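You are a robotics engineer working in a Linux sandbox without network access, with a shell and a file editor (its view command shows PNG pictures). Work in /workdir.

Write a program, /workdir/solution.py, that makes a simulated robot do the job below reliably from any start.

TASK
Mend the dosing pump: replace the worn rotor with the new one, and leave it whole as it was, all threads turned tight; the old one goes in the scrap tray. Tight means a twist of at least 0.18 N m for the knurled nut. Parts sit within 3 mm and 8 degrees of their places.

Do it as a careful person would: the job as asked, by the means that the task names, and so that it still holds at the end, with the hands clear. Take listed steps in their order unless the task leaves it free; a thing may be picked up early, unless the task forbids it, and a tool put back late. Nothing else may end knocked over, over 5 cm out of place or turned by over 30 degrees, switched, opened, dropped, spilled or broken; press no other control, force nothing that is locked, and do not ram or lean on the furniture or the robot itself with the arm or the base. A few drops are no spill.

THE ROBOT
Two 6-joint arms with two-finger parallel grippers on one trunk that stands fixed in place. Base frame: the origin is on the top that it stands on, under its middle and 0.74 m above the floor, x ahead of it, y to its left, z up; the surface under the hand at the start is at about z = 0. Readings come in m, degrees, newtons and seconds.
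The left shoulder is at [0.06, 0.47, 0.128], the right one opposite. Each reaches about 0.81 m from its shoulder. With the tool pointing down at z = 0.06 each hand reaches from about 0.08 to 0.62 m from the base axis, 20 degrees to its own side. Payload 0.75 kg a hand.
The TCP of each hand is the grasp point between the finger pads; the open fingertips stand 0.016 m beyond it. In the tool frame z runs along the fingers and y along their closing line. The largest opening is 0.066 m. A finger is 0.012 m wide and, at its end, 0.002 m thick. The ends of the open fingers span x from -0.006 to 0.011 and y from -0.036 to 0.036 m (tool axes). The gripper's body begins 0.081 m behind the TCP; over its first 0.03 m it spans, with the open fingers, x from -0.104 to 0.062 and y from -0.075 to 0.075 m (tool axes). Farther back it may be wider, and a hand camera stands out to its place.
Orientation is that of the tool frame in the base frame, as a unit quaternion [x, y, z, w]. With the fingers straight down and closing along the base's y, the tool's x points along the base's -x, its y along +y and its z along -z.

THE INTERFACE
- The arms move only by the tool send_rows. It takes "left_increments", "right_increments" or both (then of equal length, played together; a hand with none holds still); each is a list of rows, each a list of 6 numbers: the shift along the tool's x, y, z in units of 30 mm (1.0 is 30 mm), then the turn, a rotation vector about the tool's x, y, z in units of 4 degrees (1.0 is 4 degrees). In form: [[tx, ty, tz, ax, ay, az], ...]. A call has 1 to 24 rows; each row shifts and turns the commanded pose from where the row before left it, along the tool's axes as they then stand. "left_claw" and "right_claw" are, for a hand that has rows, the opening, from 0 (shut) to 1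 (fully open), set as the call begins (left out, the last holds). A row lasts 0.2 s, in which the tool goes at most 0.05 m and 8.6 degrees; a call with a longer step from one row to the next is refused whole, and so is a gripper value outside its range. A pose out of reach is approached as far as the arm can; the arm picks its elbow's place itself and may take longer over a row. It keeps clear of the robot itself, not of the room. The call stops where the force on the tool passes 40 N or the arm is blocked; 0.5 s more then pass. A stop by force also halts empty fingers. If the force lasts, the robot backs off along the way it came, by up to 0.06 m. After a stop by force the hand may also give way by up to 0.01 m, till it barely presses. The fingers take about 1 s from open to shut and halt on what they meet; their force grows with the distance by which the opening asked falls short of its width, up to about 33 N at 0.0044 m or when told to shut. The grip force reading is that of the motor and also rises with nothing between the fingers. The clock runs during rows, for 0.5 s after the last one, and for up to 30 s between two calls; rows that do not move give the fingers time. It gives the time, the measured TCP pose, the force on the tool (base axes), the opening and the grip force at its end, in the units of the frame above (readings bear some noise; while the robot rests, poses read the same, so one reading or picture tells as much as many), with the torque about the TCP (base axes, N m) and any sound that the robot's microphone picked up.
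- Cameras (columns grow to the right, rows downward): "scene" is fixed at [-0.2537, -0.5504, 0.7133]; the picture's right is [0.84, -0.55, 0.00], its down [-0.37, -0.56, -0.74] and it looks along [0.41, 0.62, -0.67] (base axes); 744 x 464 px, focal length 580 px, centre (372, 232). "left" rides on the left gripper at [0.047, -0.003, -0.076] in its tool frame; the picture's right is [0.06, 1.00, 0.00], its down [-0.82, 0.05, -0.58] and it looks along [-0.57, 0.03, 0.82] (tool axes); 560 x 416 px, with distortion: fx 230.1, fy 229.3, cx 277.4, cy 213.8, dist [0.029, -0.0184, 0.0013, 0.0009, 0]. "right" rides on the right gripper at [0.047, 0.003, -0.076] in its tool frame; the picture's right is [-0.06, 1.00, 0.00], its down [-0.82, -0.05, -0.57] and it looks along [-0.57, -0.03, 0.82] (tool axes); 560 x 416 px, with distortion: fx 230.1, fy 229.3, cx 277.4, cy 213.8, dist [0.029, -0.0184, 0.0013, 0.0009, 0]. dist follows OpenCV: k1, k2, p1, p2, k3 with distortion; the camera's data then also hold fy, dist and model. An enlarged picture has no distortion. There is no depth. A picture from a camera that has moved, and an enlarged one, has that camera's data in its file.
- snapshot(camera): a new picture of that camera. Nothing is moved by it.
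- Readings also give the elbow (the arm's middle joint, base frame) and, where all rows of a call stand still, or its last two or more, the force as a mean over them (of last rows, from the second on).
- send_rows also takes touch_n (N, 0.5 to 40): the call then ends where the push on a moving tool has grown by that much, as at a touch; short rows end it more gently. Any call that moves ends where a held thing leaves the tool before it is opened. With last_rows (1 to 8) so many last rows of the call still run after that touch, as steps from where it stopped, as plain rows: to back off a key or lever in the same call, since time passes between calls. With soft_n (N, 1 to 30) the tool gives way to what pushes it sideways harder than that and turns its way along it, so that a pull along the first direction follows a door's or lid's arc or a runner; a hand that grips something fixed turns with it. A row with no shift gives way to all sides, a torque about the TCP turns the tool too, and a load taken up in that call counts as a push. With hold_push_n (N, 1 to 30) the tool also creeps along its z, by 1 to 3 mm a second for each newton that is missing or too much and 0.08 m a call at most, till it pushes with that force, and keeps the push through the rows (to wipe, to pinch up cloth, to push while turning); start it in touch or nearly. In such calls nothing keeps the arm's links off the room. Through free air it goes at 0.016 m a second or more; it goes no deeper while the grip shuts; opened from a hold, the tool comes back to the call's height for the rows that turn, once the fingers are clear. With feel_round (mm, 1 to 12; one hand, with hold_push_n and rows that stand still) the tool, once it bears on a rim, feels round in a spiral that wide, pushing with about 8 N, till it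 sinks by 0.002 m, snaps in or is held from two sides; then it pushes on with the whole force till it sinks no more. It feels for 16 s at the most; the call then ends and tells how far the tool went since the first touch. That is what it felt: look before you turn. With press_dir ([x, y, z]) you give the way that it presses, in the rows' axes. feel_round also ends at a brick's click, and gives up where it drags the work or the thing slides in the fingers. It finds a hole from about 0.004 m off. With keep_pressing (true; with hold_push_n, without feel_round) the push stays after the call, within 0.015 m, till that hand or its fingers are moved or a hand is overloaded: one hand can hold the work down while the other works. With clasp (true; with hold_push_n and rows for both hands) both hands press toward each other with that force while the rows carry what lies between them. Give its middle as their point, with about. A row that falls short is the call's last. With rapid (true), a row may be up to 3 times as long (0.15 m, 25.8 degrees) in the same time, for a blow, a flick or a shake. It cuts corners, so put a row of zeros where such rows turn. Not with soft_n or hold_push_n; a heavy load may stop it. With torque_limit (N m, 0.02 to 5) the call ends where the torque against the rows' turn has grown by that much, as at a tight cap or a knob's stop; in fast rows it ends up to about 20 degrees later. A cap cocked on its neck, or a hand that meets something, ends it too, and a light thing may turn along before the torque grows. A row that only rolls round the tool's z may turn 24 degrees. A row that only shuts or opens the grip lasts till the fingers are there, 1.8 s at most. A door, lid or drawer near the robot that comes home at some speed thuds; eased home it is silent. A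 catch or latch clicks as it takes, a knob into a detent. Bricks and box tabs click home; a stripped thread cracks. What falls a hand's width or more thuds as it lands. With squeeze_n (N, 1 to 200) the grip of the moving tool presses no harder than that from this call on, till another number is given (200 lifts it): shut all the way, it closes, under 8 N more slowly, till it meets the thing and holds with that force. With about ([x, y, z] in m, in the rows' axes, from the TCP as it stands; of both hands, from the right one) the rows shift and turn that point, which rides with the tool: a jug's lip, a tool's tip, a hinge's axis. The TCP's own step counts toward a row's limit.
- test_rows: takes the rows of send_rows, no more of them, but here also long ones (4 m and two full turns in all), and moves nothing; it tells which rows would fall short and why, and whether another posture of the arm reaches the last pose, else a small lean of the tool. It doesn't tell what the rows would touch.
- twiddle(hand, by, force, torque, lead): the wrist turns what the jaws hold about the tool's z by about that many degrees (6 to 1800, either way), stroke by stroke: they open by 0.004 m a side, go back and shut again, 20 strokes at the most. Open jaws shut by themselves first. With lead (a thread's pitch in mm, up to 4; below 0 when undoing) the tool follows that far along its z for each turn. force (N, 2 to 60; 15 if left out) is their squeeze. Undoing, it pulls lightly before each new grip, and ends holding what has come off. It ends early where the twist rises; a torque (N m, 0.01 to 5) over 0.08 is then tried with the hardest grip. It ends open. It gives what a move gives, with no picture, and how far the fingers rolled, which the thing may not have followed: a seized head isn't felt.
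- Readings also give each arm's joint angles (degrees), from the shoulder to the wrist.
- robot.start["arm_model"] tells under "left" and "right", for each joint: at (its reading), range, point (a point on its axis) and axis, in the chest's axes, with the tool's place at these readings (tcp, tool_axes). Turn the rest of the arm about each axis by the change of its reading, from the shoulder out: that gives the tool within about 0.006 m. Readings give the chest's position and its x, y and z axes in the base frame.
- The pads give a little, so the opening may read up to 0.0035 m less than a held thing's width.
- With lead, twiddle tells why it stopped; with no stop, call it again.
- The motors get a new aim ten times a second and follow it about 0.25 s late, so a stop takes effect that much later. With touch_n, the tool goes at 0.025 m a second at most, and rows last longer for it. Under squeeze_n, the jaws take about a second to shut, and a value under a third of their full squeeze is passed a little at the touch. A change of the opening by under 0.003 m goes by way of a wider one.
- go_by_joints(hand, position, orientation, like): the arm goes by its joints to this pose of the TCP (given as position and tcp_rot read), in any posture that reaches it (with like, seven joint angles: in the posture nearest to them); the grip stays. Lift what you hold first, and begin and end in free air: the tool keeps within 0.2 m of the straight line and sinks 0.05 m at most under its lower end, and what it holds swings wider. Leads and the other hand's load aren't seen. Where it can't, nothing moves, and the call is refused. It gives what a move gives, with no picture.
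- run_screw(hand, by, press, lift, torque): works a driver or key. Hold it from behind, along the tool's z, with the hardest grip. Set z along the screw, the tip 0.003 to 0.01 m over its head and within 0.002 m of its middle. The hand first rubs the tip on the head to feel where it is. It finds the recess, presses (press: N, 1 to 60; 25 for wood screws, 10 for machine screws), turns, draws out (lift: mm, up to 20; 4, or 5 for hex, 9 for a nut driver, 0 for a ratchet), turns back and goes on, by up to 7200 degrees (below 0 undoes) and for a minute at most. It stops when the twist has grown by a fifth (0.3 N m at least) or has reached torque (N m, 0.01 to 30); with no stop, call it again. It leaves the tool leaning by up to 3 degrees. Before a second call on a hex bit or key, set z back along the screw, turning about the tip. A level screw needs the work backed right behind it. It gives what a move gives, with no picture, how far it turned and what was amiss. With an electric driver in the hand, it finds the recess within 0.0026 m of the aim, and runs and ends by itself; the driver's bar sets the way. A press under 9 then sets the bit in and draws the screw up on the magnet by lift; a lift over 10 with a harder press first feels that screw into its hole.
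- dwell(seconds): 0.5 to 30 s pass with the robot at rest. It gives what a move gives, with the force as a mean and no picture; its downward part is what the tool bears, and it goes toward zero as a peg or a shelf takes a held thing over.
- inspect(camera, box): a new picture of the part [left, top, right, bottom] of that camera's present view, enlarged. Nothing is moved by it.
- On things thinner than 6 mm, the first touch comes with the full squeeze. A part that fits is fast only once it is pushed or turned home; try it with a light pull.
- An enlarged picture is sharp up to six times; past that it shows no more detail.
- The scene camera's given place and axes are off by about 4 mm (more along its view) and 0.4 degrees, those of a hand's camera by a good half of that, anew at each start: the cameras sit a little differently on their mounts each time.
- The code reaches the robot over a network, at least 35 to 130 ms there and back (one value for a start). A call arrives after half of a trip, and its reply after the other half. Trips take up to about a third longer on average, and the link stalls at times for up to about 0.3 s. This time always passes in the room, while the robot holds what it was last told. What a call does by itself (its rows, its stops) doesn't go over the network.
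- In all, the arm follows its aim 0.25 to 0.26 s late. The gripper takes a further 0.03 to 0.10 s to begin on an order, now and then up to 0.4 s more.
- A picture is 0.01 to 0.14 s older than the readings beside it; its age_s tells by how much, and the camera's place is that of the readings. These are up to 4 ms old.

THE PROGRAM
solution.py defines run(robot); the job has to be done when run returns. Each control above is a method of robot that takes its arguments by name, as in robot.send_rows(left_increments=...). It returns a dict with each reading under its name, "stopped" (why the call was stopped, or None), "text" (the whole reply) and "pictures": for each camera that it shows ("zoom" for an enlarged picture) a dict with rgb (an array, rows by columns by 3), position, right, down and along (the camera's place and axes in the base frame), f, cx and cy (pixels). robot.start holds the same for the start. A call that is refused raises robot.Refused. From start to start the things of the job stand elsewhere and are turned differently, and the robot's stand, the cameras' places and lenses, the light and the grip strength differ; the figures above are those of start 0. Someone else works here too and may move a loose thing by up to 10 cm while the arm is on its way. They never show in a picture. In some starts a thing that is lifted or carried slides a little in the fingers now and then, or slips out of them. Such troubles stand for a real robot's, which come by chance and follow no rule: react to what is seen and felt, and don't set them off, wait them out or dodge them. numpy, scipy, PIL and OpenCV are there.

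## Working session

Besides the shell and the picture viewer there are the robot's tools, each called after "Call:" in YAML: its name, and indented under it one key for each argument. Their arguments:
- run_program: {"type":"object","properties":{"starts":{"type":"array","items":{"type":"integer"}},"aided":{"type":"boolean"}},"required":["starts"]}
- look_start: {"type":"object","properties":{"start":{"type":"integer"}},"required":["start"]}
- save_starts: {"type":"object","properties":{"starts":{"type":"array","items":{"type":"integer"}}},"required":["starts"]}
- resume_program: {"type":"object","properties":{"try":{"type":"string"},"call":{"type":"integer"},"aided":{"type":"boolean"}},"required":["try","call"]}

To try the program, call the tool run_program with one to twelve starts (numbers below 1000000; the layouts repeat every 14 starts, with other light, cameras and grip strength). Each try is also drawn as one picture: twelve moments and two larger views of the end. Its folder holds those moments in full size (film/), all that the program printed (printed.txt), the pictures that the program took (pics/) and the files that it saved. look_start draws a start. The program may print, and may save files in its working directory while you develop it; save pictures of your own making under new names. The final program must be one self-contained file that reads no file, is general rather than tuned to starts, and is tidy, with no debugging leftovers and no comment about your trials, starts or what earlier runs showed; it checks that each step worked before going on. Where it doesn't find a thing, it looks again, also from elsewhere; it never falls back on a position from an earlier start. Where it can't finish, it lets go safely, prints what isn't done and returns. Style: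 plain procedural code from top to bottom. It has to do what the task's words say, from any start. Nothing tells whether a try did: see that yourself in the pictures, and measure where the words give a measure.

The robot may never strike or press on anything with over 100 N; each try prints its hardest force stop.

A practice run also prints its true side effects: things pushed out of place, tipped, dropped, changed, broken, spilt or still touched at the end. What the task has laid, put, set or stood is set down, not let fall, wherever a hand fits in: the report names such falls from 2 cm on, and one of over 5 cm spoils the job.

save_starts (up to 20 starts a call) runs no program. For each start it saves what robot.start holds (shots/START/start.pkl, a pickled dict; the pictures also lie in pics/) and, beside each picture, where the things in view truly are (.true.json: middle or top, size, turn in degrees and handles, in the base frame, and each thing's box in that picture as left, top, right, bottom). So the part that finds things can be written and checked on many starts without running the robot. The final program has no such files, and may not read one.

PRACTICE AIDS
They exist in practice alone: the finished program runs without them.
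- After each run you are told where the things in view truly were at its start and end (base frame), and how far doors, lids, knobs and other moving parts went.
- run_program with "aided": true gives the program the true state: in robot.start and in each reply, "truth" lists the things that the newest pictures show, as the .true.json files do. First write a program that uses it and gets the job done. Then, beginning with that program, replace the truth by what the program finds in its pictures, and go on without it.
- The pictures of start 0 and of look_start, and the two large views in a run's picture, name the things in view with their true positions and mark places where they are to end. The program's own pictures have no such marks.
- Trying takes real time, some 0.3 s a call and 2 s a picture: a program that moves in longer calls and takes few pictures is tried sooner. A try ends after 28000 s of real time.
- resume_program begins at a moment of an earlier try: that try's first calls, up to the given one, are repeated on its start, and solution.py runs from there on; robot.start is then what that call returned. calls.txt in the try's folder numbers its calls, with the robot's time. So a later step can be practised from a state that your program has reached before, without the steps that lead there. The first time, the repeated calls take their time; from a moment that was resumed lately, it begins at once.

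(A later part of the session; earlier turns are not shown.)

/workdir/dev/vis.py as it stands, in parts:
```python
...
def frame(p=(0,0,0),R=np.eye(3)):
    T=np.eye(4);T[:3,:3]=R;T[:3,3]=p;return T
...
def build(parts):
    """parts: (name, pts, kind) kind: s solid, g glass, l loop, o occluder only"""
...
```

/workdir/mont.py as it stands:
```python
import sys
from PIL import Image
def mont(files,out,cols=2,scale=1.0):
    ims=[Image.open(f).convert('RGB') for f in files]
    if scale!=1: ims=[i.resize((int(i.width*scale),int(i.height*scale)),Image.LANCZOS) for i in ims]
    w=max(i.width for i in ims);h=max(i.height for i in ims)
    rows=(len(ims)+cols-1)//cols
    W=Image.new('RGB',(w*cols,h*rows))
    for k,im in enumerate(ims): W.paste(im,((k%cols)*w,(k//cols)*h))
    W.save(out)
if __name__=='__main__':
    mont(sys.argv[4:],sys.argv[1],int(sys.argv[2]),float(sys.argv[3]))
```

```bash
cd /workdir/dev
cat > p1_geom.py <<'EOF'
"""Mend the dosing pump: nuts off, cover off, swap the rotor, cover on, nuts tight.

Lengths are in mm. A pose is a 4 x 4 matrix in the base frame. Things are found by fitting
the edges of simple solid models to pictures. The pump, which is fixed and level, also serves
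to measure how far each hand truly lies from its readings.
"""
from types import SimpleNamespace as Record

import cv2
import numpy as np
from numpy.linalg import inv, norm
from scipy.spatial import ConvexHull
from scipy.spatial.transform import Rotation


class Trouble(Exception):
    """A step that could not be done."""


# ---------------------------------------------------------------- poses

def twist(v):
    """Pose from a shift and a rotation vector."""
    pose = np.eye(4)
    pose[:3, :3] = cv2.Rodrigues(np.array(v[3:], float))[0]
    pose[:3, 3] = v[:3]
    return pose


def untwist(pose):
    return np.r_[pose[:3, 3], Rotation.from_matrix(pose[:3, :3]).as_rotvec()]


def at(x=0, y=0, z=0, yaw=0):
    return twist([x, y, z, 0, 0, np.radians(yaw)])


def tipped(about_x=0, about_y=0):
    return twist([0, 0, 0, np.radians(about_x), np.radians(about_y), 0])


def from_axes(position, axes):
    return twist(np.r_[position, Rotation.from_matrix(np.transpose(axes)).as_rotvec()])


def apply(pose, points):
    return points @ pose[:3, :3].T + pose[:3, 3]


def yaw_of(pose):
    return np.degrees(np.arctan2(-pose[0, 1], pose[1, 1]))


def tilt_of(pose):
    return np.degrees(np.arccos(np.clip(pose[2, 2], -1, 1)))


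def gap(a, b):
    """Level distance between two poses."""
    return norm(a[:2, 3] - b[:2, 3])


DOWN = tipped(about_y=180)


# ---------------------------------------------------------------- models

def lathe(profile, x=0, y=0, sides=32):
    """Corners of a round solid with this (radius, height) profile."""
    a = np.arange(sides) * 2 * np.pi / sides
    return np.vstack([np.c_[x + r * np.cos(a), y + r * np.sin(a), np.full(sides, z)] for r, z in profile])


def block(half_x, half_y, heights, corner=0):
    """Corners of a box, with its upright edges rounded by `corner`."""
    angles = np.radians([15, 75, 105, 165, 195, 255, 285, 345] if corner else [45, 135, 225, 315])
    c, s = np.cos(angles), np.sin(angles)
    x = np.sign(c) * (half_x - corner) + corner * c
    y = np.sign(s) * (half_y - corner) + corner * s
    return np.vstack([np.c_[x, y, np.full(len(x), z)] for z in heights])


def model(solids=(), glass=(), loops=(), hiders=()):
    """Edge model of convex parts. Glass hides nothing, hiders show no edge, loops are bare edges."""
    ends, normals, planes = [np.zeros((0, 2, 3))], [np.zeros((0, 2, 3))], []
    for points in [*solids, *glass]:
        hull = ConvexHull(points)
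        face, k = np.nonzero(hull.neighbors > np.arange(len(hull.neighbors))[:, None])
        pair = hull.equations[np.c_[face, hull.neighbors[face, k]], :3]
        bent = (pair[:, 0] * pair[:, 1]).sum(1) < 0.9995
        ends.append(points[np.c_[hull.simplices[face, (k + 1) % 3], hull.simplices[face, (k + 2) % 3]]][bent])
        normals.append(pair[bent])
    for points in loops:
        ends.append(np.stack([points, np.roll(points, -1, 0)], 1)[:len(points) if len(points) > 2 else 1])
        normals.append(np.zeros_like(ends[-1]))
    for points in [*solids, *hiders]:
        planes.append(np.unique(ConvexHull(points).equations.round(4), axis=0))
    return Record(ends=np.vstack(ends), normals=np.vstack(normals), planes=planes,
                  corners=np.vstack([*solids, *glass, *loops, *hiders]))


STUD_X, STUD_TOP, COVER_Z, NUT_Z, ROTOR_Z = 46, 100, 84, 88, 66


def pump_model():
    solids = [np.vstack([block(56, 46, [4, 62], 3), block(54, 44, [64.8], 3)]),
              lathe([(36.8, 64), (36.8, COVER_Z)], sides=48)]
    loops = [block(85, 60, [4]), lathe([(31.05, COVER_Z)], sides=48)]
    for side in (-1, 1):
        solids.append(lathe([(8.8, 64), (8.8, COVER_Z)], x=side * STUD_X))
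        for profile in ([(5.75, 20), (5.75, 45.9)], [(4, 45.9), (4, 53.5), (3.2, 59)]):
            p = lathe(profile, sides=24)
            solids.append(np.c_[p[:, 0] + side * 20, -p[:, 2], p[:, 1] + 75.5])
        loops += [lathe([(3.2, 5.5)], side * 73.2, y, 16) for y in (-47, 47)]
    return model(solids, loops=loops)


def finger_corners(opening, back, margin=0):
    """Both fingers in the tool frame, from their tips to `back` mm behind the tips."""
    tip = np.array([[-1, 0, 15.5], [8.8, 0, 15.5], [8.8, 1.5, 15.5], [-1, 1.5, 15.5]])
    spread = np.array([[-0.344, 0.089, -1], [0.21, 0.089, -1], [0.21, 0.403, -1], [-0.344, 0.403, -1]])
    tip = tip + margin * np.array([[-1, -1, 1], [1, -1, 1], [1, 1, 1], [-1, 1, 1]])
    corners = np.vstack([tip, tip + back * spread]) + [0, opening / 2, 0]
    return [corners, corners * [1, -1, 1]]


PUMP = pump_model()
NUT = model([lathe([(6.55, 0), (6.55, 20.3)]), lathe([(12.45, 20.3), (12.45, 30.3)])])
COVER = model(glass=[block(57, 38, [0, 4])])
EOF
cat > p2_vision.py <<'EOF'


# ---------------------------------------------------------------- seeing

def prepared(shot, pose):
    """A picture with its camera's pose and its edge maps."""
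    rgb = shot['rgb'].astype(np.float32)
    fine = np.sqrt(cv2.GaussianBlur(rgb, (0, 0), 0.9) + 4)
    rough = cv2.GaussianBlur(fine, (0, 0), 1.2)
    gx, gy = cv2.Sobel(rough, -1, 1, 0) / 8, cv2.Sobel(rough, -1, 0, 1) / 8
    strength = (gx * gx + gy * gy).sum(2) + 0.09 ** 2
    grain = np.dstack([(gx * gx - gy * gy).sum(2) / strength, 2 * (gx * gy).sum(2) / strength])
    return Record(rgb=rgb, pose=pose, f=shot['f'], centre=np.array([shot['cx'], shot['cy']]) - 0.5,
                  size=np.array(rgb.shape[1::-1]), hiders=[], grain=cv2.GaussianBlur(grain, (0, 0), 1),
                  gx=cv2.Sobel(fine, -1, 1, 0) / 8, gy=cv2.Sobel(fine, -1, 0, 1) / 8)


def pixels(pic, points):
    seen = apply(inv(pic.pose), points)
    return seen[..., :2] / np.maximum(seen[..., 2:], 1) * pic.f + pic.centre


def on_level(pic, uv, z):
    """Where the rays through these pixels meet the level z."""
    rays = np.c_[(np.atleast_2d(uv) - pic.centre) / pic.f, np.ones(len(np.atleast_2d(uv)))] @ pic.pose[:3, :3].T
    return pic.pose[:3, 3] + rays * ((z - pic.pose[2, 3]) / np.minimum(rays[:, 2:], -1e-3))


def sample(image, uv):
    return cv2.remap(image, uv.astype(np.float32), None, cv2.INTER_LINEAR)


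def placed(shape, pose):
    """The planes of a model's solids in the base frame."""
    return [planes @ inv(pose) for planes in shape.planes]


def hidden(solids, eye, points):
    points = points + 0.5 * (eye - points) / norm(eye - points, axis=1, keepdims=True)
    covered = np.zeros(len(points), bool)
    for planes in solids:
        start = points @ planes[:, :3].T + planes[:, 3] + 0.1
        slope = planes[:, :3] @ eye + planes[:, 3] + 0.1 - start
        crossing = -start / np.where(np.abs(slope) < 1e-9, 1e-9, slope)
        enter = np.where(slope < 0, crossing, 0).max(1).clip(0, None)
        covered |= enter < np.where(slope >= 0, crossing, 1).min(1).clip(None, 1)
    return covered


def outline(pic, shape, pose, step=4):
    """Points on the edges of a model that the picture should show, with the edges' normals in it."""
    eye = pic.pose[:3, 3]
    facing = np.einsum('ijk,ik->ij', shape.normals, apply(inv(pose), eye) - shape.ends[:, 0]) >= 0
    sharp = (shape.normals[:, 0] * shape.normals[:, 1]).sum(1) < 0.6
    ends = apply(pose, shape.ends[(facing[:, 0] != facing[:, 1]) | (facing.all(1) & sharp)])
    along = np.diff(pixels(pic, ends), axis=1)[:, 0]
    length = norm(along, axis=1).clip(1e-6, 2000)
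    marks = np.arange(step / 2, length.sum(), step)
    k = np.searchsorted(np.cumsum(length), marks)
    points = ends[k, 1] + (ends[k, 0] - ends[k, 1]) * ((np.cumsum(length)[k] - marks) / length[k])[:, None]
    uv = pixels(pic, points)
    shown = ((uv > 3) & (uv < pic.size - 4)).all(1)
    shown[shown] = ~hidden(placed(shape, pose) + pic.hiders, eye, points[shown])
    along = along[k[shown]]
    return points[shown], along[:, ::-1] * [-1, 1] / norm(along, axis=1, keepdims=True)


def nearest_edges(pic, uv, normals, reach):
    """Offset along each normal to the likeliest edge, and how clear that edge is (0 to 1)."""
    steps = np.arange(-reach, reach + 0.01, 0.5)
    n = normals[:, None]
    t = n[..., ::-1] * [1, -1]
    lines = [uv[:, None] + n * steps[:, None] + t * aside for aside in (-1.5, 0, 1.5)]
    gx, gy = (sum(sample(g, line) for line in lines) / 3 for g in (pic.gx, pic.gy))
    edge = (norm(gx * n[..., :1] + gy * n[..., 1:], axis=2) - 1.5 * norm(gx * t[..., :1] + gy * t[..., 1:], axis=2))
    before, here, after = edge[:, :-2], edge[:, 1:-1], edge[:, 2:]
    peak = np.where((here >= before) & (here > after), here.clip(0), 0)
    best = (peak / (peak + 0.3) * np.exp(-1.4 * (steps[1:-1] / reach) ** 2)).argmax(1)
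    k = np.arange(len(uv)), best
    between = (before[k] - after[k]) / np.minimum(before[k] - 2 * here[k] + after[k], -1e-6)
    return steps[best + 1] + 0.25 * between.clip(-1, 1), peak[k] ** 2 / (peak[k] ** 2 + 0.01)


def spread(shift, lift, tilt, yaw):
    """Covariance of a pose in its own axes, from mm and degrees."""
    return np.diag(np.r_[shift, shift, lift, np.radians([tilt, tilt, yaw])] ** 2)


def fit(pic, shapes, guess, doubt, reaches=(8, 6, 4, 3, 2, 2)):
    """Refine a pose till the edges of `shapes` (pairs of model and pose in it) lie on the picture's."""
    pose, prior = guess, inv(doubt)
    for reach in reaches:
        view = Record(**{**vars(pic), 'hiders': pic.hiders + [p for s, o in shapes for p in placed(s, pose @ o)]})
        points, normals = map(np.vstack, zip(*[outline(view, s, pose @ o) for s, o in shapes]))
        if len(points) < 25:
            return Record(pose=guess, doubt=doubt, score=0)
        offset, clear = nearest_edges(pic, pixels(pic, points), normals, reach)
        seen = apply(inv(pic.pose), points)
        pull = np.c_[normals, -(normals * seen[:, :2]).sum(1) / seen[:, 2]] * (pic.f / seen[:, 2:])
        pull = pull @ (inv(pic.pose) @ pose)[:3, :3]
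        slope = np.c_[pull, np.cross(apply(inv(pose), points), pull)]
        step, away = np.zeros(6), untwist(inv(guess) @ pose)
        for _ in range(6):
            weight = clear / (1 + ((offset - slope @ step) / (0.25 * reach)) ** 2) ** 2 / 4
            known = slope.T @ (slope * weight[:, None]) + prior
            step = np.linalg.solve(known, slope.T @ (weight * offset) - prior @ away)
        pose = pose @ twist(step)
    return Record(pose=pose, doubt=inv(known), score=np.mean(clear * (np.abs(offset - slope @ step) < 1)))


def slide(pic, shapes, guess, shifts):
    """The shift of a pose (in base axes) at which its edges agree best with the picture."""
    points, normals = map(np.vstack, zip(*[outline(pic, s, guess @ o, 7) for s, o in shapes]))
    if len(points) < 12:
        return 0, guess
    grain = sample(pic.grain, pixels(pic, points + shifts[:, None]))
    wanted = np.c_[normals[:, 0] ** 2 - normals[:, 1] ** 2, 2 * normals[:, 0] * normals[:, 1]]
    scores = np.einsum('ijk,jk->i', grain, wanted) / len(points)
    return scores.max(), at(*shifts[scores.argmax()]) @ guess


def grid(reach, step):
    x, y = np.meshgrid(*[np.arange(-reach, reach + 1e-6, step)] * 2)
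    return np.c_[x.ravel(), y.ravel(), np.zeros(x.size)]


def search(pic, shapes, guesses, reach, doubt, keep=3):
    """Best fit from several guesses, each of which may be off by `reach` mm on the level."""
    step = max(2.5 * norm(guesses[0][:3, 3] - pic.pose[:3, 3]) / pic.f, reach / 30)
    tries = sorted((slide(pic, shapes, guess, grid(reach, step)) for guess in guesses), key=lambda t: -t[0])
    return max((fit(pic, shapes, pose, doubt) for _, pose in tries[:keep]), key=lambda found: found.score)


def enlarge(robot, camera, lens, points, margin=8):
    """A new picture of the part of a camera's view in which these points lie."""
    uv = pixels(lens, points).clip(0, lens.size)
    half = lens.size / 2 * np.clip(((np.ptp(uv, axis=0) + 2 * margin) / lens.size).max(), 1 / 5, 1)
    middle = ((uv.min(0) + uv.max(0)) / 2).clip(half, lens.size - half)
    reply = robot.inspect(camera=camera, box=[int(round(v)) for v in (*(middle - half), *(middle + half))])
    return prepared(reply['pictures']['zoom'], lens.pose)


def camera_pose(shot):
    return from_axes(np.array(shot['position']) * 1000, [shot['right'], shot['down'], shot['along']])
EOF
cat > p3_arm.py <<'EOF'


# ---------------------------------------------------------------- the arms

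JOINTS = [0, 1, 3, 4, 5, 6]
DEAD_BAND = np.radians([0.18, 0.85, 0.3, 0.12, 0.22, 0.18])
FULL_OPENING = 66


def new_hand(cell, name):
    start = cell.robot.start
    arm, chest = start['arm_model'][name], np.array(start['chest position'])
    axes = np.array(arm['axis'])[JOINTS]
    hand = Record(cell=cell, name=name, zero=np.radians(arm['at'])[JOINTS], limits=np.radians(arm['range'])[JOINTS],
                  points=(np.array(arm['point'])[JOINTS] + chest) * 1000, axes=axes / norm(axes, axis=1, keepdims=True),
                  tool=from_axes((arm['tcp'] + chest) * 1000, arm['tool_axes']),
                  slack=np.zeros(6), error=np.zeros(9), doubt=np.diag(np.r_[np.radians([3] * 6), 8, 8, 8] ** 2),
                  measured_at=None, held=None, grasp=None, claw=FULL_OPENING)
    note(hand, start)
    hand.lens = prepared(start['pictures'][name], None)
    hand.mount = inv(forward(hand, hand.q)[0]) @ camera_pose(start['pictures'][name])
    return hand


def forward(hand, q):
    """Tool pose and Jacobian at these joint angles."""
    pose, axes, points = np.eye(4), [], []
    for axis, point, angle in zip(hand.axes, hand.points, q - hand.zero):
        axes.append(pose[:3, :3] @ axis)
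        points.append(apply(pose, point))
        pose = pose @ twist(np.r_[point, axis * angle]) @ at(*-point)
    pose = pose @ hand.tool
    return pose, np.vstack([np.cross(axes, pose[:3, 3] - np.array(points)).T, np.transpose(axes)])


def solve(hand, pose, q):
    """Joint angles near q for this pose, or None."""
    scale = np.r_[[1 / 300] * 3, 1, 1, 1]
    for _ in range(40):
        here, slope = forward(hand, q)
        miss = np.r_[pose[:3, 3] - here[:3, 3], untwist(pose @ inv(here))[3:]] * scale
        if norm(miss) < 1e-5:
            return q
        step = np.linalg.lstsq(slope * scale[:, None], miss, rcond=1e-4)[0]
        q = q + step * min(1, 0.4 / np.abs(step).max())
    return None


def note(hand, reply):
    """Take over the readings of a reply."""
    pose = twist(np.r_[np.array(reply[hand.name + '_position']) * 1000,
                       Rotation.from_quat(reply[hand.name + '_tcp_rot']).as_rotvec()])
    q = np.radians(reply[hand.name + '_joint angles'])[JOINTS]
    finer = solve(hand, pose, q)
    hand.q = q if finer is None else finer
    hand.opening = reply[hand.name + '_opening'] * 1000
    hand.reply = reply
    return reply


def tool_pose(hand, q=None):
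    """Where the tool truly is at these readings."""
    return at(*hand.error[6:]) @ forward(hand, (hand.q if q is None else q) + hand.error[:6])[0]


def posture(hand, pose, near=None):
    """The readings at which the tool truly has this pose, or None if it is out of reach."""
    if near is None:
        here, there = (p[:2, 3] - hand.points[0, :2] for p in (hand.tool, pose))
        swing = np.angle(complex(*there) / complex(*here)) * hand.axes[0, 2]
        near = np.r_[hand.zero[0] + swing, np.radians([15, 85, 0, 80, 0])]
    q = solve(hand, at(*-hand.error[6:]) @ pose, near + hand.error[:6])
    if q is None:
        return None
    q = (q - hand.error[:6] + np.pi) % (2 * np.pi) - np.pi
    room = np.radians([3, 3, 15, 3, 3, 3])
    return q if (q > hand.limits[:, 0] + room).all() and (q < hand.limits[:, 1] - room).all() else None


def send(hand, rows, **options):
    return note(hand, hand.cell.robot.send_rows(**{hand.name + '_increments': np.array(rows, float).tolist()}, **options))


def drive(hand, path, **options):
    """Play a list of joint readings. Each joint is led by its dead band, on the side that it moves to."""
    for first in range(0, len(path), 22):
        was, slack, rows = hand.q, hand.slack, []
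        aim = forward(hand, was + slack)[0]
        for q in path[first:first + 22]:
            slack = np.where(np.abs(q - was) > np.radians(0.04), DEAD_BAND * np.sign(q - was), slack)
            last, aim, was = aim, forward(hand, q + slack)[0], q
            rows.append(untwist(inv(last) @ aim) / np.r_[[30] * 3, [np.radians(4)] * 3])
        reply = send(hand, rows, **options)
        if reply['stopped']:
            hand.slack = np.zeros(6)
            return reply
        hand.slack = np.clip(was + slack - hand.q, -DEAD_BAND, DEAD_BAND)
    return reply


def line(hand, goal, step):
    """Joint readings along a straight line to the goal."""
    start, end = tool_pose(hand), posture(hand, goal)
    if end is None:
        raise Trouble(f'a pose is out of the reach of the {hand.name} hand')
    turn = np.degrees(np.abs(end - hand.q))
    count = int(max(norm(goal[:3, 3] - start[:3, 3]) / step, (turn[0] + turn[5]) / 6, turn[3:5].sum() / 4)) + 1
    path = []
    for share in np.arange(1, count + 1) / count:
        near = hand.q + share * (end - hand.q)
        pose = tool_pose(hand, near)
        pose[:3, 3] = start[:3, 3] + share * (goal[:3, 3] - start[:3, 3])
        q = posture(hand, pose, near)
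        path.append(near if q is None else q)
    return path


def move(hand, goal, step=22, **options):
    return drive(hand, line(hand, goal, step), **options)


def settle(hand, goal, within=0.5, tries=12):
    """Nudge the tool till it stands at the goal."""
    for _ in range(tries):
        miss = untwist(inv(goal) @ tool_pose(hand))
        if norm(miss[:2]) < within and abs(miss[2]) < 1 + within and np.degrees(norm(miss[3:])) < 0.4 + within:
            return True
        move(hand, goal, step=8)
    return False


def set_claw(hand, width, squeeze=200):
    hand.claw = width
    return send(hand, np.zeros((6, 6)), squeeze_n=squeeze, **{hand.name + '_claw': float(np.clip(width / FULL_OPENING, 0, 1))})


def look(hand, points, margin=8):
    """A picture of these points from the hand's camera."""
    hand.lens.pose = tool_pose(hand) @ hand.mount
    pic = enlarge(hand.cell.robot, hand.name, hand.lens, points, margin)
    pic.hiders = placed(model(hiders=finger_corners(hand.opening, 75, 1)), tool_pose(hand))
    return pic


def measure_mount(hand):
    """Find where the camera sits on the hand from the outline of the fingers."""
    fingers = finger_corners(hand.opening, 30)
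    shape = model(loops=[corners[list(edge)] for corners in fingers for edge in ((0, 1), (1, 2), (0, 4), (2, 6))])
    tool = tool_pose(hand)
    pic = look(hand, apply(tool, np.vstack(finger_corners(hand.opening, 15))), 15)
    pic.hiders = []
    guesses = [tool @ at(z=z) for z in (-5, -2.5, 0, 2.5, 5)]
    found = search(pic, [(shape, at())], guesses, 8, spread(4, 4, 0.15, 0.25))
    if found.score > 0.6:
        hand.mount = inv(found.pose) @ pic.pose
    return found.score > 0.6


def measure_hand(hand, pic):
    """Correct the hand's error from the way the pump shows in a picture."""
    cell, tool = hand.cell, tool_pose(hand)
    first = hand.measured_at is None
    drift = np.radians(0.08) + (0 if first else 0.01 * np.abs(hand.q - hand.measured_at))
    doubt = hand.doubt + np.diag(np.r_[drift * np.ones(6), 0.3, 0.3, 0.3] ** 2)
    slope = np.c_[forward(hand, hand.q + hand.error[:6])[1], np.eye(6, 3)]
    slope[:3] += np.cross(slope[3:].T, cell.pump[:3, 3] - tool[:3, 3]).T
    slope = -np.kron(np.eye(2), cell.pump[:3, :3].T) @ slope
    expected = slope @ doubt @ slope.T
    shapes = [(PUMP, at())] + [(part.shape, part.seat) for part in cell.parts if part.seated and part.shape is NUT]
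    if first:
        guesses = [cell.pump @ at(z=70) @ tipped(a, b) @ at(z=-70, yaw=yaw)
                   for a in (-5, -2, 2, 5) for b in (-5, -2, 2, 5) for yaw in (-6, -2, 2, 6)]
        found = search(pic, shapes, guesses, 45, spread(20, 20, 4, 4), keep=8)
    else:
        found = max(fit(pic, shapes, cell.pump, expected), search(pic, shapes, [cell.pump], 8, expected),
                    key=lambda f: f.score)
    if found.score < 0.45:
        return False
    gain = doubt @ slope.T @ inv(expected)
    for _ in range(4):
        seen = tool_pose(hand) @ inv(tool) @ found.pose
        hand.error = hand.error + gain @ untwist(inv(cell.pump) @ seen)
    hand.doubt = doubt - gain @ (expected - found.doubt) @ gain.T
    hand.measured_at = hand.q
    return True
EOF
cat > dbg.py <<'EOF'


# ---------------------------------------------------------------- DEV ONLY
import pickle, time, os, sys, traceback
np.set_printoptions(precision=2, suppress=True, linewidth=170)
D = Record(calls=0, n=0, reply=None, t0=time.time(), base=0)
class Spy:
    def __init__(s, robot): s.r = robot; s.start = robot.start; s.Refused = robot.Refused; D.reply = robot.start
    def __getattr__(s, name):
        def f(**k):
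            r = getattr(s.r, name)(**k); D.calls += 1; D.reply = r
            if r.get('stopped') or name == 'twiddle' or 'feel_round' in k or 'hold_push_n' in k:
                extra = [l for l in r['text'].split('\n') if not l.startswith(('left_', 'right_', 'chest', 'clock', 'left joints', 'right joints'))]
                print(f'  #{D.calls} {name}', {a: b for a, b in k.items() if 'incr' not in a}, extra)
            return r
        return f
def say(*a): print(f'#{D.calls} t={D.reply.get("clock", 0)}', *a, flush=True)
def truth(name, r=None):
    return [t for t in (r or D.reply).get('truth', []) if t['name'] == name and 'centre' in t]
def fmt(T): return f'[{T[0,3]:.1f} {T[1,3]:.1f} {T[2,3]:.1f} yaw {yaw_of(T):.1f} tilt {min(tilt_of(T),180-tilt_of(T)):.1f}]'
def overlay(pic, shapes, pose, tag):
    im = (255 * (pic.rgb / 255) ** 0.8).astype(np.uint8).copy()
    view = Record(**{**vars(pic), 'hiders': pic.hiders + [p for s, o in shapes for p in placed(s, pose @ o)]})
    for s, o in shapes:
        for u in pixels(pic, outline(view, s, pose @ o, 5)[0]).round().astype(int): im[u[1], u[0]] = (255, 0, 0); im[u[1], u[0]+1] = (255, 0, 0)
    cv2.putText(im, tag, (4, 14), 0, 0.5, (0, 255, 0), 1)
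    D.n += 1; cv2.imwrite(f'o{D.calls:04d}_{D.n:03d}.jpg', im[..., ::-1], [1, 92])
def keep(pic, tag, **more):
    pickle.dump(dict(rgb=pic.rgb.astype(np.uint8), pose=pic.pose, f=pic.f, cx=pic.centre[0] + .5, cy=pic.centre[1] + .5, hiders=pic.hiders, truth=D.reply.get('truth'), **more), open(f'k{D.calls:04d}_{tag}.pkl', 'wb'))
def checkpoint(cell, tag):
    robot = cell.robot; cell.robot = None
    names = {id(v): k for k, v in globals().items() if isinstance(v, Record) and k.isupper()}
    class P(pickle.Pickler):
        def persistent_id(s, o): return names.get(id(o))
    P(open(f'ck_{tag}.pkl', 'wb')).dump((cell, D.calls)); cell.robot = robot; say('checkpoint', tag)
def restore(robot, path):
    class U(pickle.Unpickler):
        def persistent_load(s, k): return globals()[k]
    cell, D.calls = U(open(path, 'rb')).load(); cell.robot = robot
    for hand in cell.hands: note(hand, robot.start)
    return cell
_search = search
def search(pic, shapes, guesses, reach, doubt, keep=3):
    f = _search(pic, shapes, guesses, reach, doubt, keep); overlay(pic, shapes, f.pose, f'{f.score:.2f}'); D.found = f
    return f
EOF
cat > x1.py <<'EOF'
def run(robot):
    robot = Spy(robot)
    t = truth('dosing pump')[0]
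    cell = Record(robot=robot, pump=at(t['centre'][0]*1000, t['centre'][1]*1000, 0, t['yaw']))
    cell.parts = [Record(shape=NUT, seat=at(s*46, 0, 88), seated=True) for s in (-1, 1)]
    cell.hands = L, R = [new_hand(cell, n) for n in ('left', 'right')]
    move(R, at(260, -380, 270) @ DOWN)
    P = cell.pump; px, py = P[:2, 3]
    move(L, at(px+40, py, 260) @ DOWN); move(L, at(px+40, py, 215) @ DOWN)
    m0 = L.mount; say('mount', measure_mount(L), D.found.score, untwist(L.mount @ inv(m0)))
    def meas():
        pic = look(L, apply(P, PUMP.corners), 40 if L.measured_at is None else 8); T0 = tool_pose(L)
        say('meas', measure_hand(L, pic), round(D.found.score, 2), np.degrees(L.error[:6]), L.error[6:], fmt(tool_pose(L)), tool_pose(L)[:3, 3] - T0[:3, 3])
    meas()
    move(L, at(px+20, py+20, 185, 20) @ DOWN); meas()
    nut = P @ cell.parts[0].seat
    goal = at(nut[0, 3], nut[1, 3], 116, yaw_of(P) + 180) @ DOWN
    goal = at(nut[0, 3], nut[1, 3], 116, yaw_of(P) + 0) @ DOWN
    set_claw(L, 42)
    move(L, at(z=28) @ goal); meas()
    c = D.calls; say('settle', settle(L, at(z=28) @ goal), D.calls - c, untwist(inv(goal) @ tool_pose(L))[:3]); meas()
    move(L, goal, step=5); say('down', untwist(inv(goal) @ tool_pose(L))[:3])
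    c = D.calls; say('settle', settle(L, goal), D.calls - c, untwist(inv(goal) @ tool_pose(L))[:3]); meas()
    robot.inspect(camera='scene', box=[320, 170, 450, 280])
    checkpoint(cell, 'a')
    for k in range(4):
        r = note(L, robot.twiddle(hand='left', by=-360, force=30, lead=-1)); say(fmt(tool_pose(L)), L.opening, L.reply['left_joint angles'])
        r = robot.inspect(camera='scene', box=[320, 170, 450, 280]); say(truth('knurled nut'))
EOF
cat > build.sh <<'EOF'
#!/bin/bash
cd /workdir/dev; cat p[0-9]_*.py "$@" > ../solution.py; python3 -m py_compile ../solution.py
EOF
chmod +x build.sh; ./build.sh dbg.py x1.py
```

```text
(no output)
```

Call:
run_program:
  starts: [0]
  aided: true

```text
start 0: the program ran to its end; ended at 274 s after 30 calls; force stops 0; side effects: none; picture: runs/008_start0/film.png
truly, at the start (base frame, m): dosing pump middle [0.133, 0.001, 0.05], turned -91.0 degrees; new rotor middle [0.183, 0.191, 0.02], turned -15.0 degrees; pump cover middle [0.133, 0.001, 0.094], turned -91.0 degrees; knurled nut middle [0.134, 0.047, 0.104], turned -91.0 degrees; knurled nut middle [0.133, -0.045, 0.104], turned -91.0 degrees; worn rotor middle [0.133, 0.001, 0.082], turned -91.0 degrees; scrap tray top [0.11, -0.239, 0.004], turned -113.0 degrees; dosing pump leaflet middle [0.373, -0.095, 0.133], turned -93.0 degrees; scrap tray middle [0.11, -0.239, 0.015], turned -113.0 degrees; spares tray middle [0.123, 0.287, 0.007], turned -98.0 degrees
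truly, at the end (base frame, m): dosing pump middle [0.134, 0.004, 0.05], turned -90.0 degrees; new rotor middle [0.183, 0.191, 0.02], turned -15.0 degrees; pump cover middle [0.134, 0.004, 0.094], turned -90.0 degrees; knurled nut middle [0.134, 0.05, 0.105], turned 39.0 degrees; knurled nut middle [0.134, -0.042, 0.104], turned -90.0 degrees; worn rotor middle [0.134, 0.004, 0.082], turned -90.0 degrees; scrap tray top [0.11, -0.239, 0.004], turned -113.0 degrees; spares tray middle [0.123, 0.287, 0.007], turned -98.0 degrees; dosing pump leaflet middle [0.373, -0.095, 0.133], turned -93.0 degrees; scrap tray middle [0.11, -0.239, 0.015], turned -113.0 degrees
89  0.2 ] [133.5 46.8 144.7 yaw -91.2 tilt 0.2] [ 0.02 -0.03  0.04]
#18 t=49.1 down [-1.55  0.25 -0.87]
#20 t=50.6 settle True 2 [ 0.13 -0.29 -0.09]
#21 t=0 meas True 0.48 [-0.53  0.7  -1.09  0.96  0.85 -0.47] [-0.81  2.49 -0.46] [133.4 47.1 116.2 yaw -91.0 tilt 0.1] [-0.13 -0.01  0.15]
#22 t=0 checkpoint a
  #23 twiddle {'hand': 'left', 'by': -360, 'force': 30, 'lead': -1} ['fingers rolled: -340.0', 'strokes: 5']
#23 t=133.0 [134.2 48.9 113.6 yaw 49.4 tilt 0.3] 65.69999999999999 [80.3, 15.7, 0.0, 91.2, -0.6, 72.5, 129.5]
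#24 t=0 [{'name': 'knurled nut', 'centre': [0.134, 0.05, 0.105], 'size': [0.026, 0.026, 0.032], 'yaw': -113.0, 'tilt': 0, 'foot_top_z': [0.089, 0.12]}, {'name': 'knurled nut', 'centre': [0.134, -0.042, 0.104], 'size': [0.026, 0.026, 0.032], 'yaw': -90.0, 'tilt': 0, 'foot_top_z': [0.088, 0.119]}]
  #25 twiddle {'hand': 'left', 'by': -360, 'force': 30, 'lead': -1} ['stopped: the force on the tool changed by as much as was asked; the commanded pose is now the measured one', 'fingers rolled: -1.0', 'strokes: 1']
#25 t=178.1 [135.7 47.5 119.4 yaw -29.8 tilt 0.5] 65.8 [80.5, 15.9, 0.0, 89.7, -1.4, 74.1, 50.8]
#26 t=0 [{'name': 'knurled nut', 'centre': [0.134, 0.05, 0.105], 'size': [0.026, 0.026, 0.032], 'yaw': -112.0, 'tilt': 0, 'foot_top_z': [0.089, 0.12]}, {'name': 'knurled nut', 'centre': [0.134, -0.042, 0.104], 'size': [0.026, 0.026, 0.032], 'yaw': -90.0, 'tilt': 0, 'foot_top_z': [0.088, 0.119]}]
  #27 twiddle {'hand': 'left', 'by': -360, 'force': 30, 'lead': -1} ['fingers rolled: -135.0', 'strokes: 5', 'stopped: the arm has no room for the strokes']
#27 t=215.3 [134.6 50.3 121.0 yaw 69.8 tilt 1.0] 24.400000000000002 [80.1, 15.8, 0.0, 89.6, -0.4, 75.0, 149.7]
#28 t=0 [{'name': 'knurled nut', 'centre': [0.134, 0.05, 0.105], 'size': [0.026, 0.026, 0.032], 'yaw': 26.0, 'tilt': 0, 'foot_top_z': [0.089, 0.121]}, {'name': 'knurled nut', 'centre': [0.134, -0.042, 0.104], 'size': [0.026, 0.026, 0.032], 'yaw': -90.0, 'tilt': 0, 'foot_top_z': [0.088, 0.119]}]
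  #29 twiddle {'hand': 'left', 'by': -360, 'force': 30, 'lead': -1} ['fingers rolled: -15.0', 'strokes: 3']
#29 t=274.3 [137.1 50.5 110.9 yaw 96.3 tilt 1.9] 65.8 [79.5, 16.6, 0.0, 90.4, 0.4, 73.8, 175.3]
#30 t=0 [{'name': 'knurled nut', 'centre': [0.134, 0.05, 0.105], 'size': [0.026, 0.026, 0.032], 'yaw': 39.0, 'tilt': 0, 'foot_top_z': [0.089, 0.121]}, {'name': 'knurled nut', 'centre': [0.134, -0.042, 0.104], 'size': [0.026, 0.026, 0.032], 'yaw': -90.0, 'tilt': 0, 'foot_top_z': [0.088, 0.119]}]
```

```bash
cd /workdir/runs/008_start0; head -12 printed.txt | cut -c1-200; ls *.jpg; python3 ../../mont.py /workdir/pics/a.png 3 0.9 $(ls o*.jpg | sed -n '1p;2p;4p;6p') $(ls pics/*zoom.png | tail -5 | sed -n '1p;2p')
```

```text
#4 t=0 mount True 0.9975570876259016 [-2.52  0.12  1.77 -0.   -0.   -0.  ]
#5 t=0 meas True 0.61 [-0.47  0.05  0.1   0.99 -0.04 -0.16] [ 0.45  0.39 -0.24] [173.9 -0.3 211.5 yaw 0.4 tilt 0.8] [ 1.01  0.58 -1.19]
#7 t=0 meas True 0.64 [-0.34  0.24 -0.24  1.01  0.2  -0.16] [ 1.81  1.28 -0.51] [152.1 22.5 185.5 yaw 20.1 tilt 0.3] [ 0.34  0.14 -0.04]
#10 t=0 meas True 0.53 [-0.5   0.68 -0.79  1.    0.39 -0.54] [-0.3   2.82  0.75] [133.6 46.8 148.6 yaw -91.2 tilt 0.5] [-0.57 -0.22  0.83]
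#16 t=46.5 settle True 6 [ -0.17  -0.29 -28.64]
#17 t=0 meas True 0.51 [-0.54  0.77 -1.03  0.97  0.65 -0.51] [-0.69  2.89  0.2 ] [133.5 46.8 144.7 yaw -91.2 tilt 0.2] [ 0.02 -0.03  0.04]
#18 t=49.1 down [-1.55  0.25 -0.87]
#20 t=50.6 settle True 2 [ 0.13 -0.29 -0.09]
#21 t=0 meas True 0.48 [-0.53  0.7  -1.09  0.96  0.85 -0.47] [-0.81  2.49 -0.46] [133.4 47.1 116.2 yaw -91.0 tilt 0.1] [-0.13 -0.01  0.15]
#22 t=0 checkpoint a
  #23 twiddle {'hand': 'left', 'by': -360, 'force': 30, 'lead': -1} ['fingers rolled: -340.0', 'strokes: 5']
#23 t=133.0 [134.2 48.9 113.6 yaw 49.4 tilt 0.3] 65.69999999999999 [80.3, 15.7, 0.0, 91.2, -0.6, 72.5, 129.5]
o0004_001.jpg
o0005_002.jpg
o0007_003.jpg
o0010_004.jpg
o0017_005.jpg
o0021_006.jpg
```

View /workdir/pics/a.png

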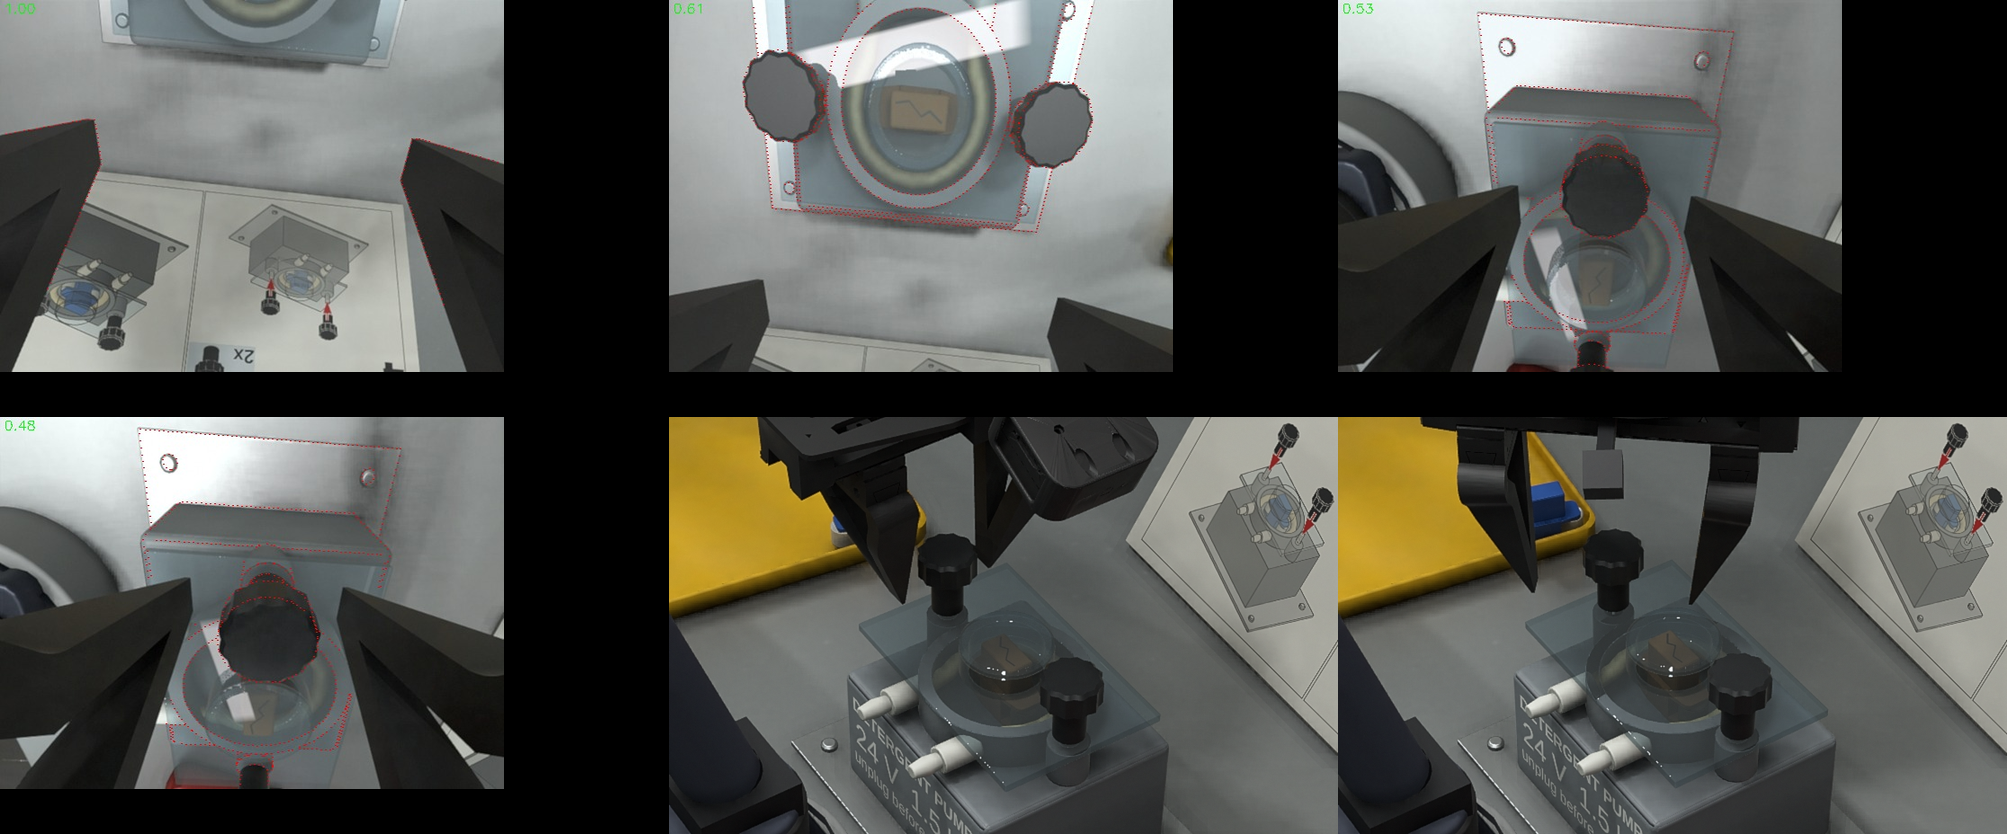

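```bash
cd /workdir/dev
python3 - <<'EOF'
s=open('p3_arm.py').read()
s=s.replace("slack=np.zeros(6), error","error")
s=s.replace("    note(hand, start)\n","    note(hand, start)\n    hand.aim = hand.q\n")
a=s.index("def drive(");b=s.index("def line(")
s=s[:a]+'''def drive(hand, path, relax=True, **options):
    """Play a list of joint readings.

    Friction holds each joint anywhere within a dead band round its aim. So each aim leads by that
    band on the side that the joint moves to, and is set back at the end, lest the joint creep on.
    """
    for first in range(0, len(path), 20):
        was, slack = hand.q, np.clip(hand.aim - hand.q, -DEAD_BAND, DEAD_BAND)
        aims = [was + slack]
        for q in path[first:first + 20]:
            slack = np.where(np.abs(q - was) > np.radians(0.04), DEAD_BAND * np.sign(q - was), slack)
            aims.append(q + slack)
            was = q
        reply = send(hand, rows_between(hand, aims), **options)
        hand.aim = hand.q if reply['stopped'] else hand.q + np.clip(aims[-1] - hand.q, -DEAD_BAND, DEAD_BAND)
        if reply['stopped']:
            break
    return reply


def rows_between(hand, aims):
    poses = [forward(hand, q)[0] for q in aims]
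    return [untwist(inv(a) @ b) / np.r_[[30] * 3, [np.radians(4)] * 3] for a, b in zip(poses, poses[1:])]


def relax(hand):
    """The row that sets the aim back to where the hand stands, lest the joints creep on."""
    rows = rows_between(hand, [hand.aim, hand.q])
    hand.aim = hand.q
    return rows


def roll(hand, degrees, width, squeeze=200, speed=22, **options):
    """Set the fingers, then turn the wrist alone."""
    count = int(abs(degrees) / speed) + 1
    rows = relax(hand) + [[0] * 6] * (4 if width == 0 else 2) + [[0, 0, 0, 0, 0, degrees / count / 4]] * count
    hand.claw = width
    reply = send(hand, rows, squeeze_n=squeeze, **{hand.name + '_claw': width / FULL_OPENING}, **options)
    hand.aim = np.r_[(hand.q if reply['stopped'] else hand.aim)[:5], hand.q[5]]
    return reply


'''+s[b:]
s=s.replace("def drive(hand, path, relax=True, **options):","def drive(hand, path, **options):").replace("""So each aim leads by that
    band on the side that the joint moves to, and is set back at the end, lest the joint creep on.""","""So each aim leads by that
    band, on the side that the joint moves to.""")
s=s.replace("return send(hand, np.zeros((6, 6)), squeeze_n","return send(hand, relax(hand) + [[0] * 6] * 5, squeeze_n")
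s=s.replace("    expected = slope @ doubt @ slope.T\n","    expected = slope @ doubt @ slope.T + cell.pump_doubt\n")
s=s.replace("    gain = doubt @ slope.T @ inv(expected)\n","""    slid = cell.pump_doubt @ inv(expected) @ untwist(inv(cell.pump) @ found.pose)
    cell.pump, cell.pump_doubt = cell.pump @ at(slid[0], slid[1], 0, np.degrees(slid[5])), spread(0.05, 0, 0, 0.05)
    gain = doubt @ slope.T @ inv(expected - spread(0, 0, 0, 0) - slid_doubt)
""")
open('p3_arm.py','w').write(s)
EOF
python3 - <<'EOF'
s=open('/workdir/dev/p3_arm.py').read()
a=s.index("    slid = cell.pump_doubt");b=s.index("    hand.measured_at = hand.q")
s=s[:a]+'''    slid = cell.pump_doubt @ inv(expected) @ untwist(inv(cell.pump) @ found.pose)
    cell.pump = cell.pump @ at(slid[0], slid[1], 0, np.degrees(slid[5]))
    for _ in range(4):
        seen = tool_pose(hand) @ inv(tool) @ found.pose
        hand.error = hand.error + doubt @ slope.T @ np.linalg.solve(slope @ doubt @ slope.T, untwist(inv(cell.pump) @ seen))
    gain = doubt @ slope.T @ inv(expected)
    hand.doubt = doubt - gain @ (expected - found.doubt) @ gain.T
    cell.pump_doubt = spread(0.05, 0, 0, 0.05)
'''+s[b:]
open('/workdir/dev/p3_arm.py','w').write(s)
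EOF
cat > x2.py <<'EOF'
def run(robot):
    robot = Spy(robot)
    t = truth('dosing pump')[0]
    cell = Record(robot=robot, pump=at(t['centre'][0]*1000, t['centre'][1]*1000, 0, t['yaw']), pump_doubt=np.zeros((6, 6)))
    cell.parts = [Record(shape=NUT, seat=at(s*46, 0, 88), seated=True) for s in (-1, 1)]
    cell.hands = L, R = [new_hand(cell, n) for n in ('left', 'right')]
    move(R, at(260, -380, 270) @ DOWN)
    P = cell.pump; px, py = P[:2, 3]
    move(L, at(px, py, 260) @ DOWN); move(L, at(px-10, py, 215) @ DOWN)
    m0 = L.mount; say('mount', measure_mount(L), D.found.score, untwist(L.mount @ inv(m0)))
    def meas():
        pic = look(L, apply(cell.pump, PUMP.corners), 40 if L.measured_at is None else 8); T0 = tool_pose(L)
        say('meas', measure_hand(L, pic), round(D.found.score, 2), fmt(tool_pose(L)), tool_pose(L)[:3, 3] - T0[:3, 3], 'pump', fmt(cell.pump))
        return pic
    meas()
    move(L, at(px, py+20, 185, 40) @ DOWN); meas()
    part = cell.parts[0]; z = 0
    def goal(yaw): return at(*(cell.pump @ part.seat)[:2, 3], 116 + z, yaw) @ DOWN
    set_claw(L, 36)
    move(L, at(z=28) @ goal(-125)); meas()
    settle(L, at(z=28) @ goal(-125)); move(L, goal(-125), step=5); settle(L, goal(-125)); meas()
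    checkpoint(cell, 'a')
    for k in range(22):
        c = D.calls; ok = settle(L, goal(-125), 0.6); c = D.calls - c; T0 = tool_pose(L)
        r = roll(L, -205, 0, squeeze=200 if k == 0 else 12); T1 = tool_pose(L); f = r['left_wrist_force'], r['left_moment'], L.opening, r['left_grasp_force']
        r = roll(L, 205, 35)
        say(k, ok, c, T0[:3, 3] - goal(0)[:3, 3], T1[:3, 3] - T0[:3, 3], f)
        if k % 2 == 1:
            cell.pump_doubt = spread(1.5, 0, 0, 1)
            part.seat = at(-46, 0, 88 + z); pic = meas()
            fd = fit(pic, [(NUT, at())], cell.pump @ part.seat, spread(0.3, 3, 0.5, 1)); z = fd.pose[2, 3] - 88
            say('nut', fmt(inv(cell.pump) @ fd.pose), round(fd.score, 2), [(t['centre'], t['yaw'], t['tilt']) for t in truth('knurled nut')])
            checkpoint(cell, f'k{k}')
            if fd.score < 0.3: break
EOF
./build.sh dbg.py x2.py
```

```text
(no output)
```

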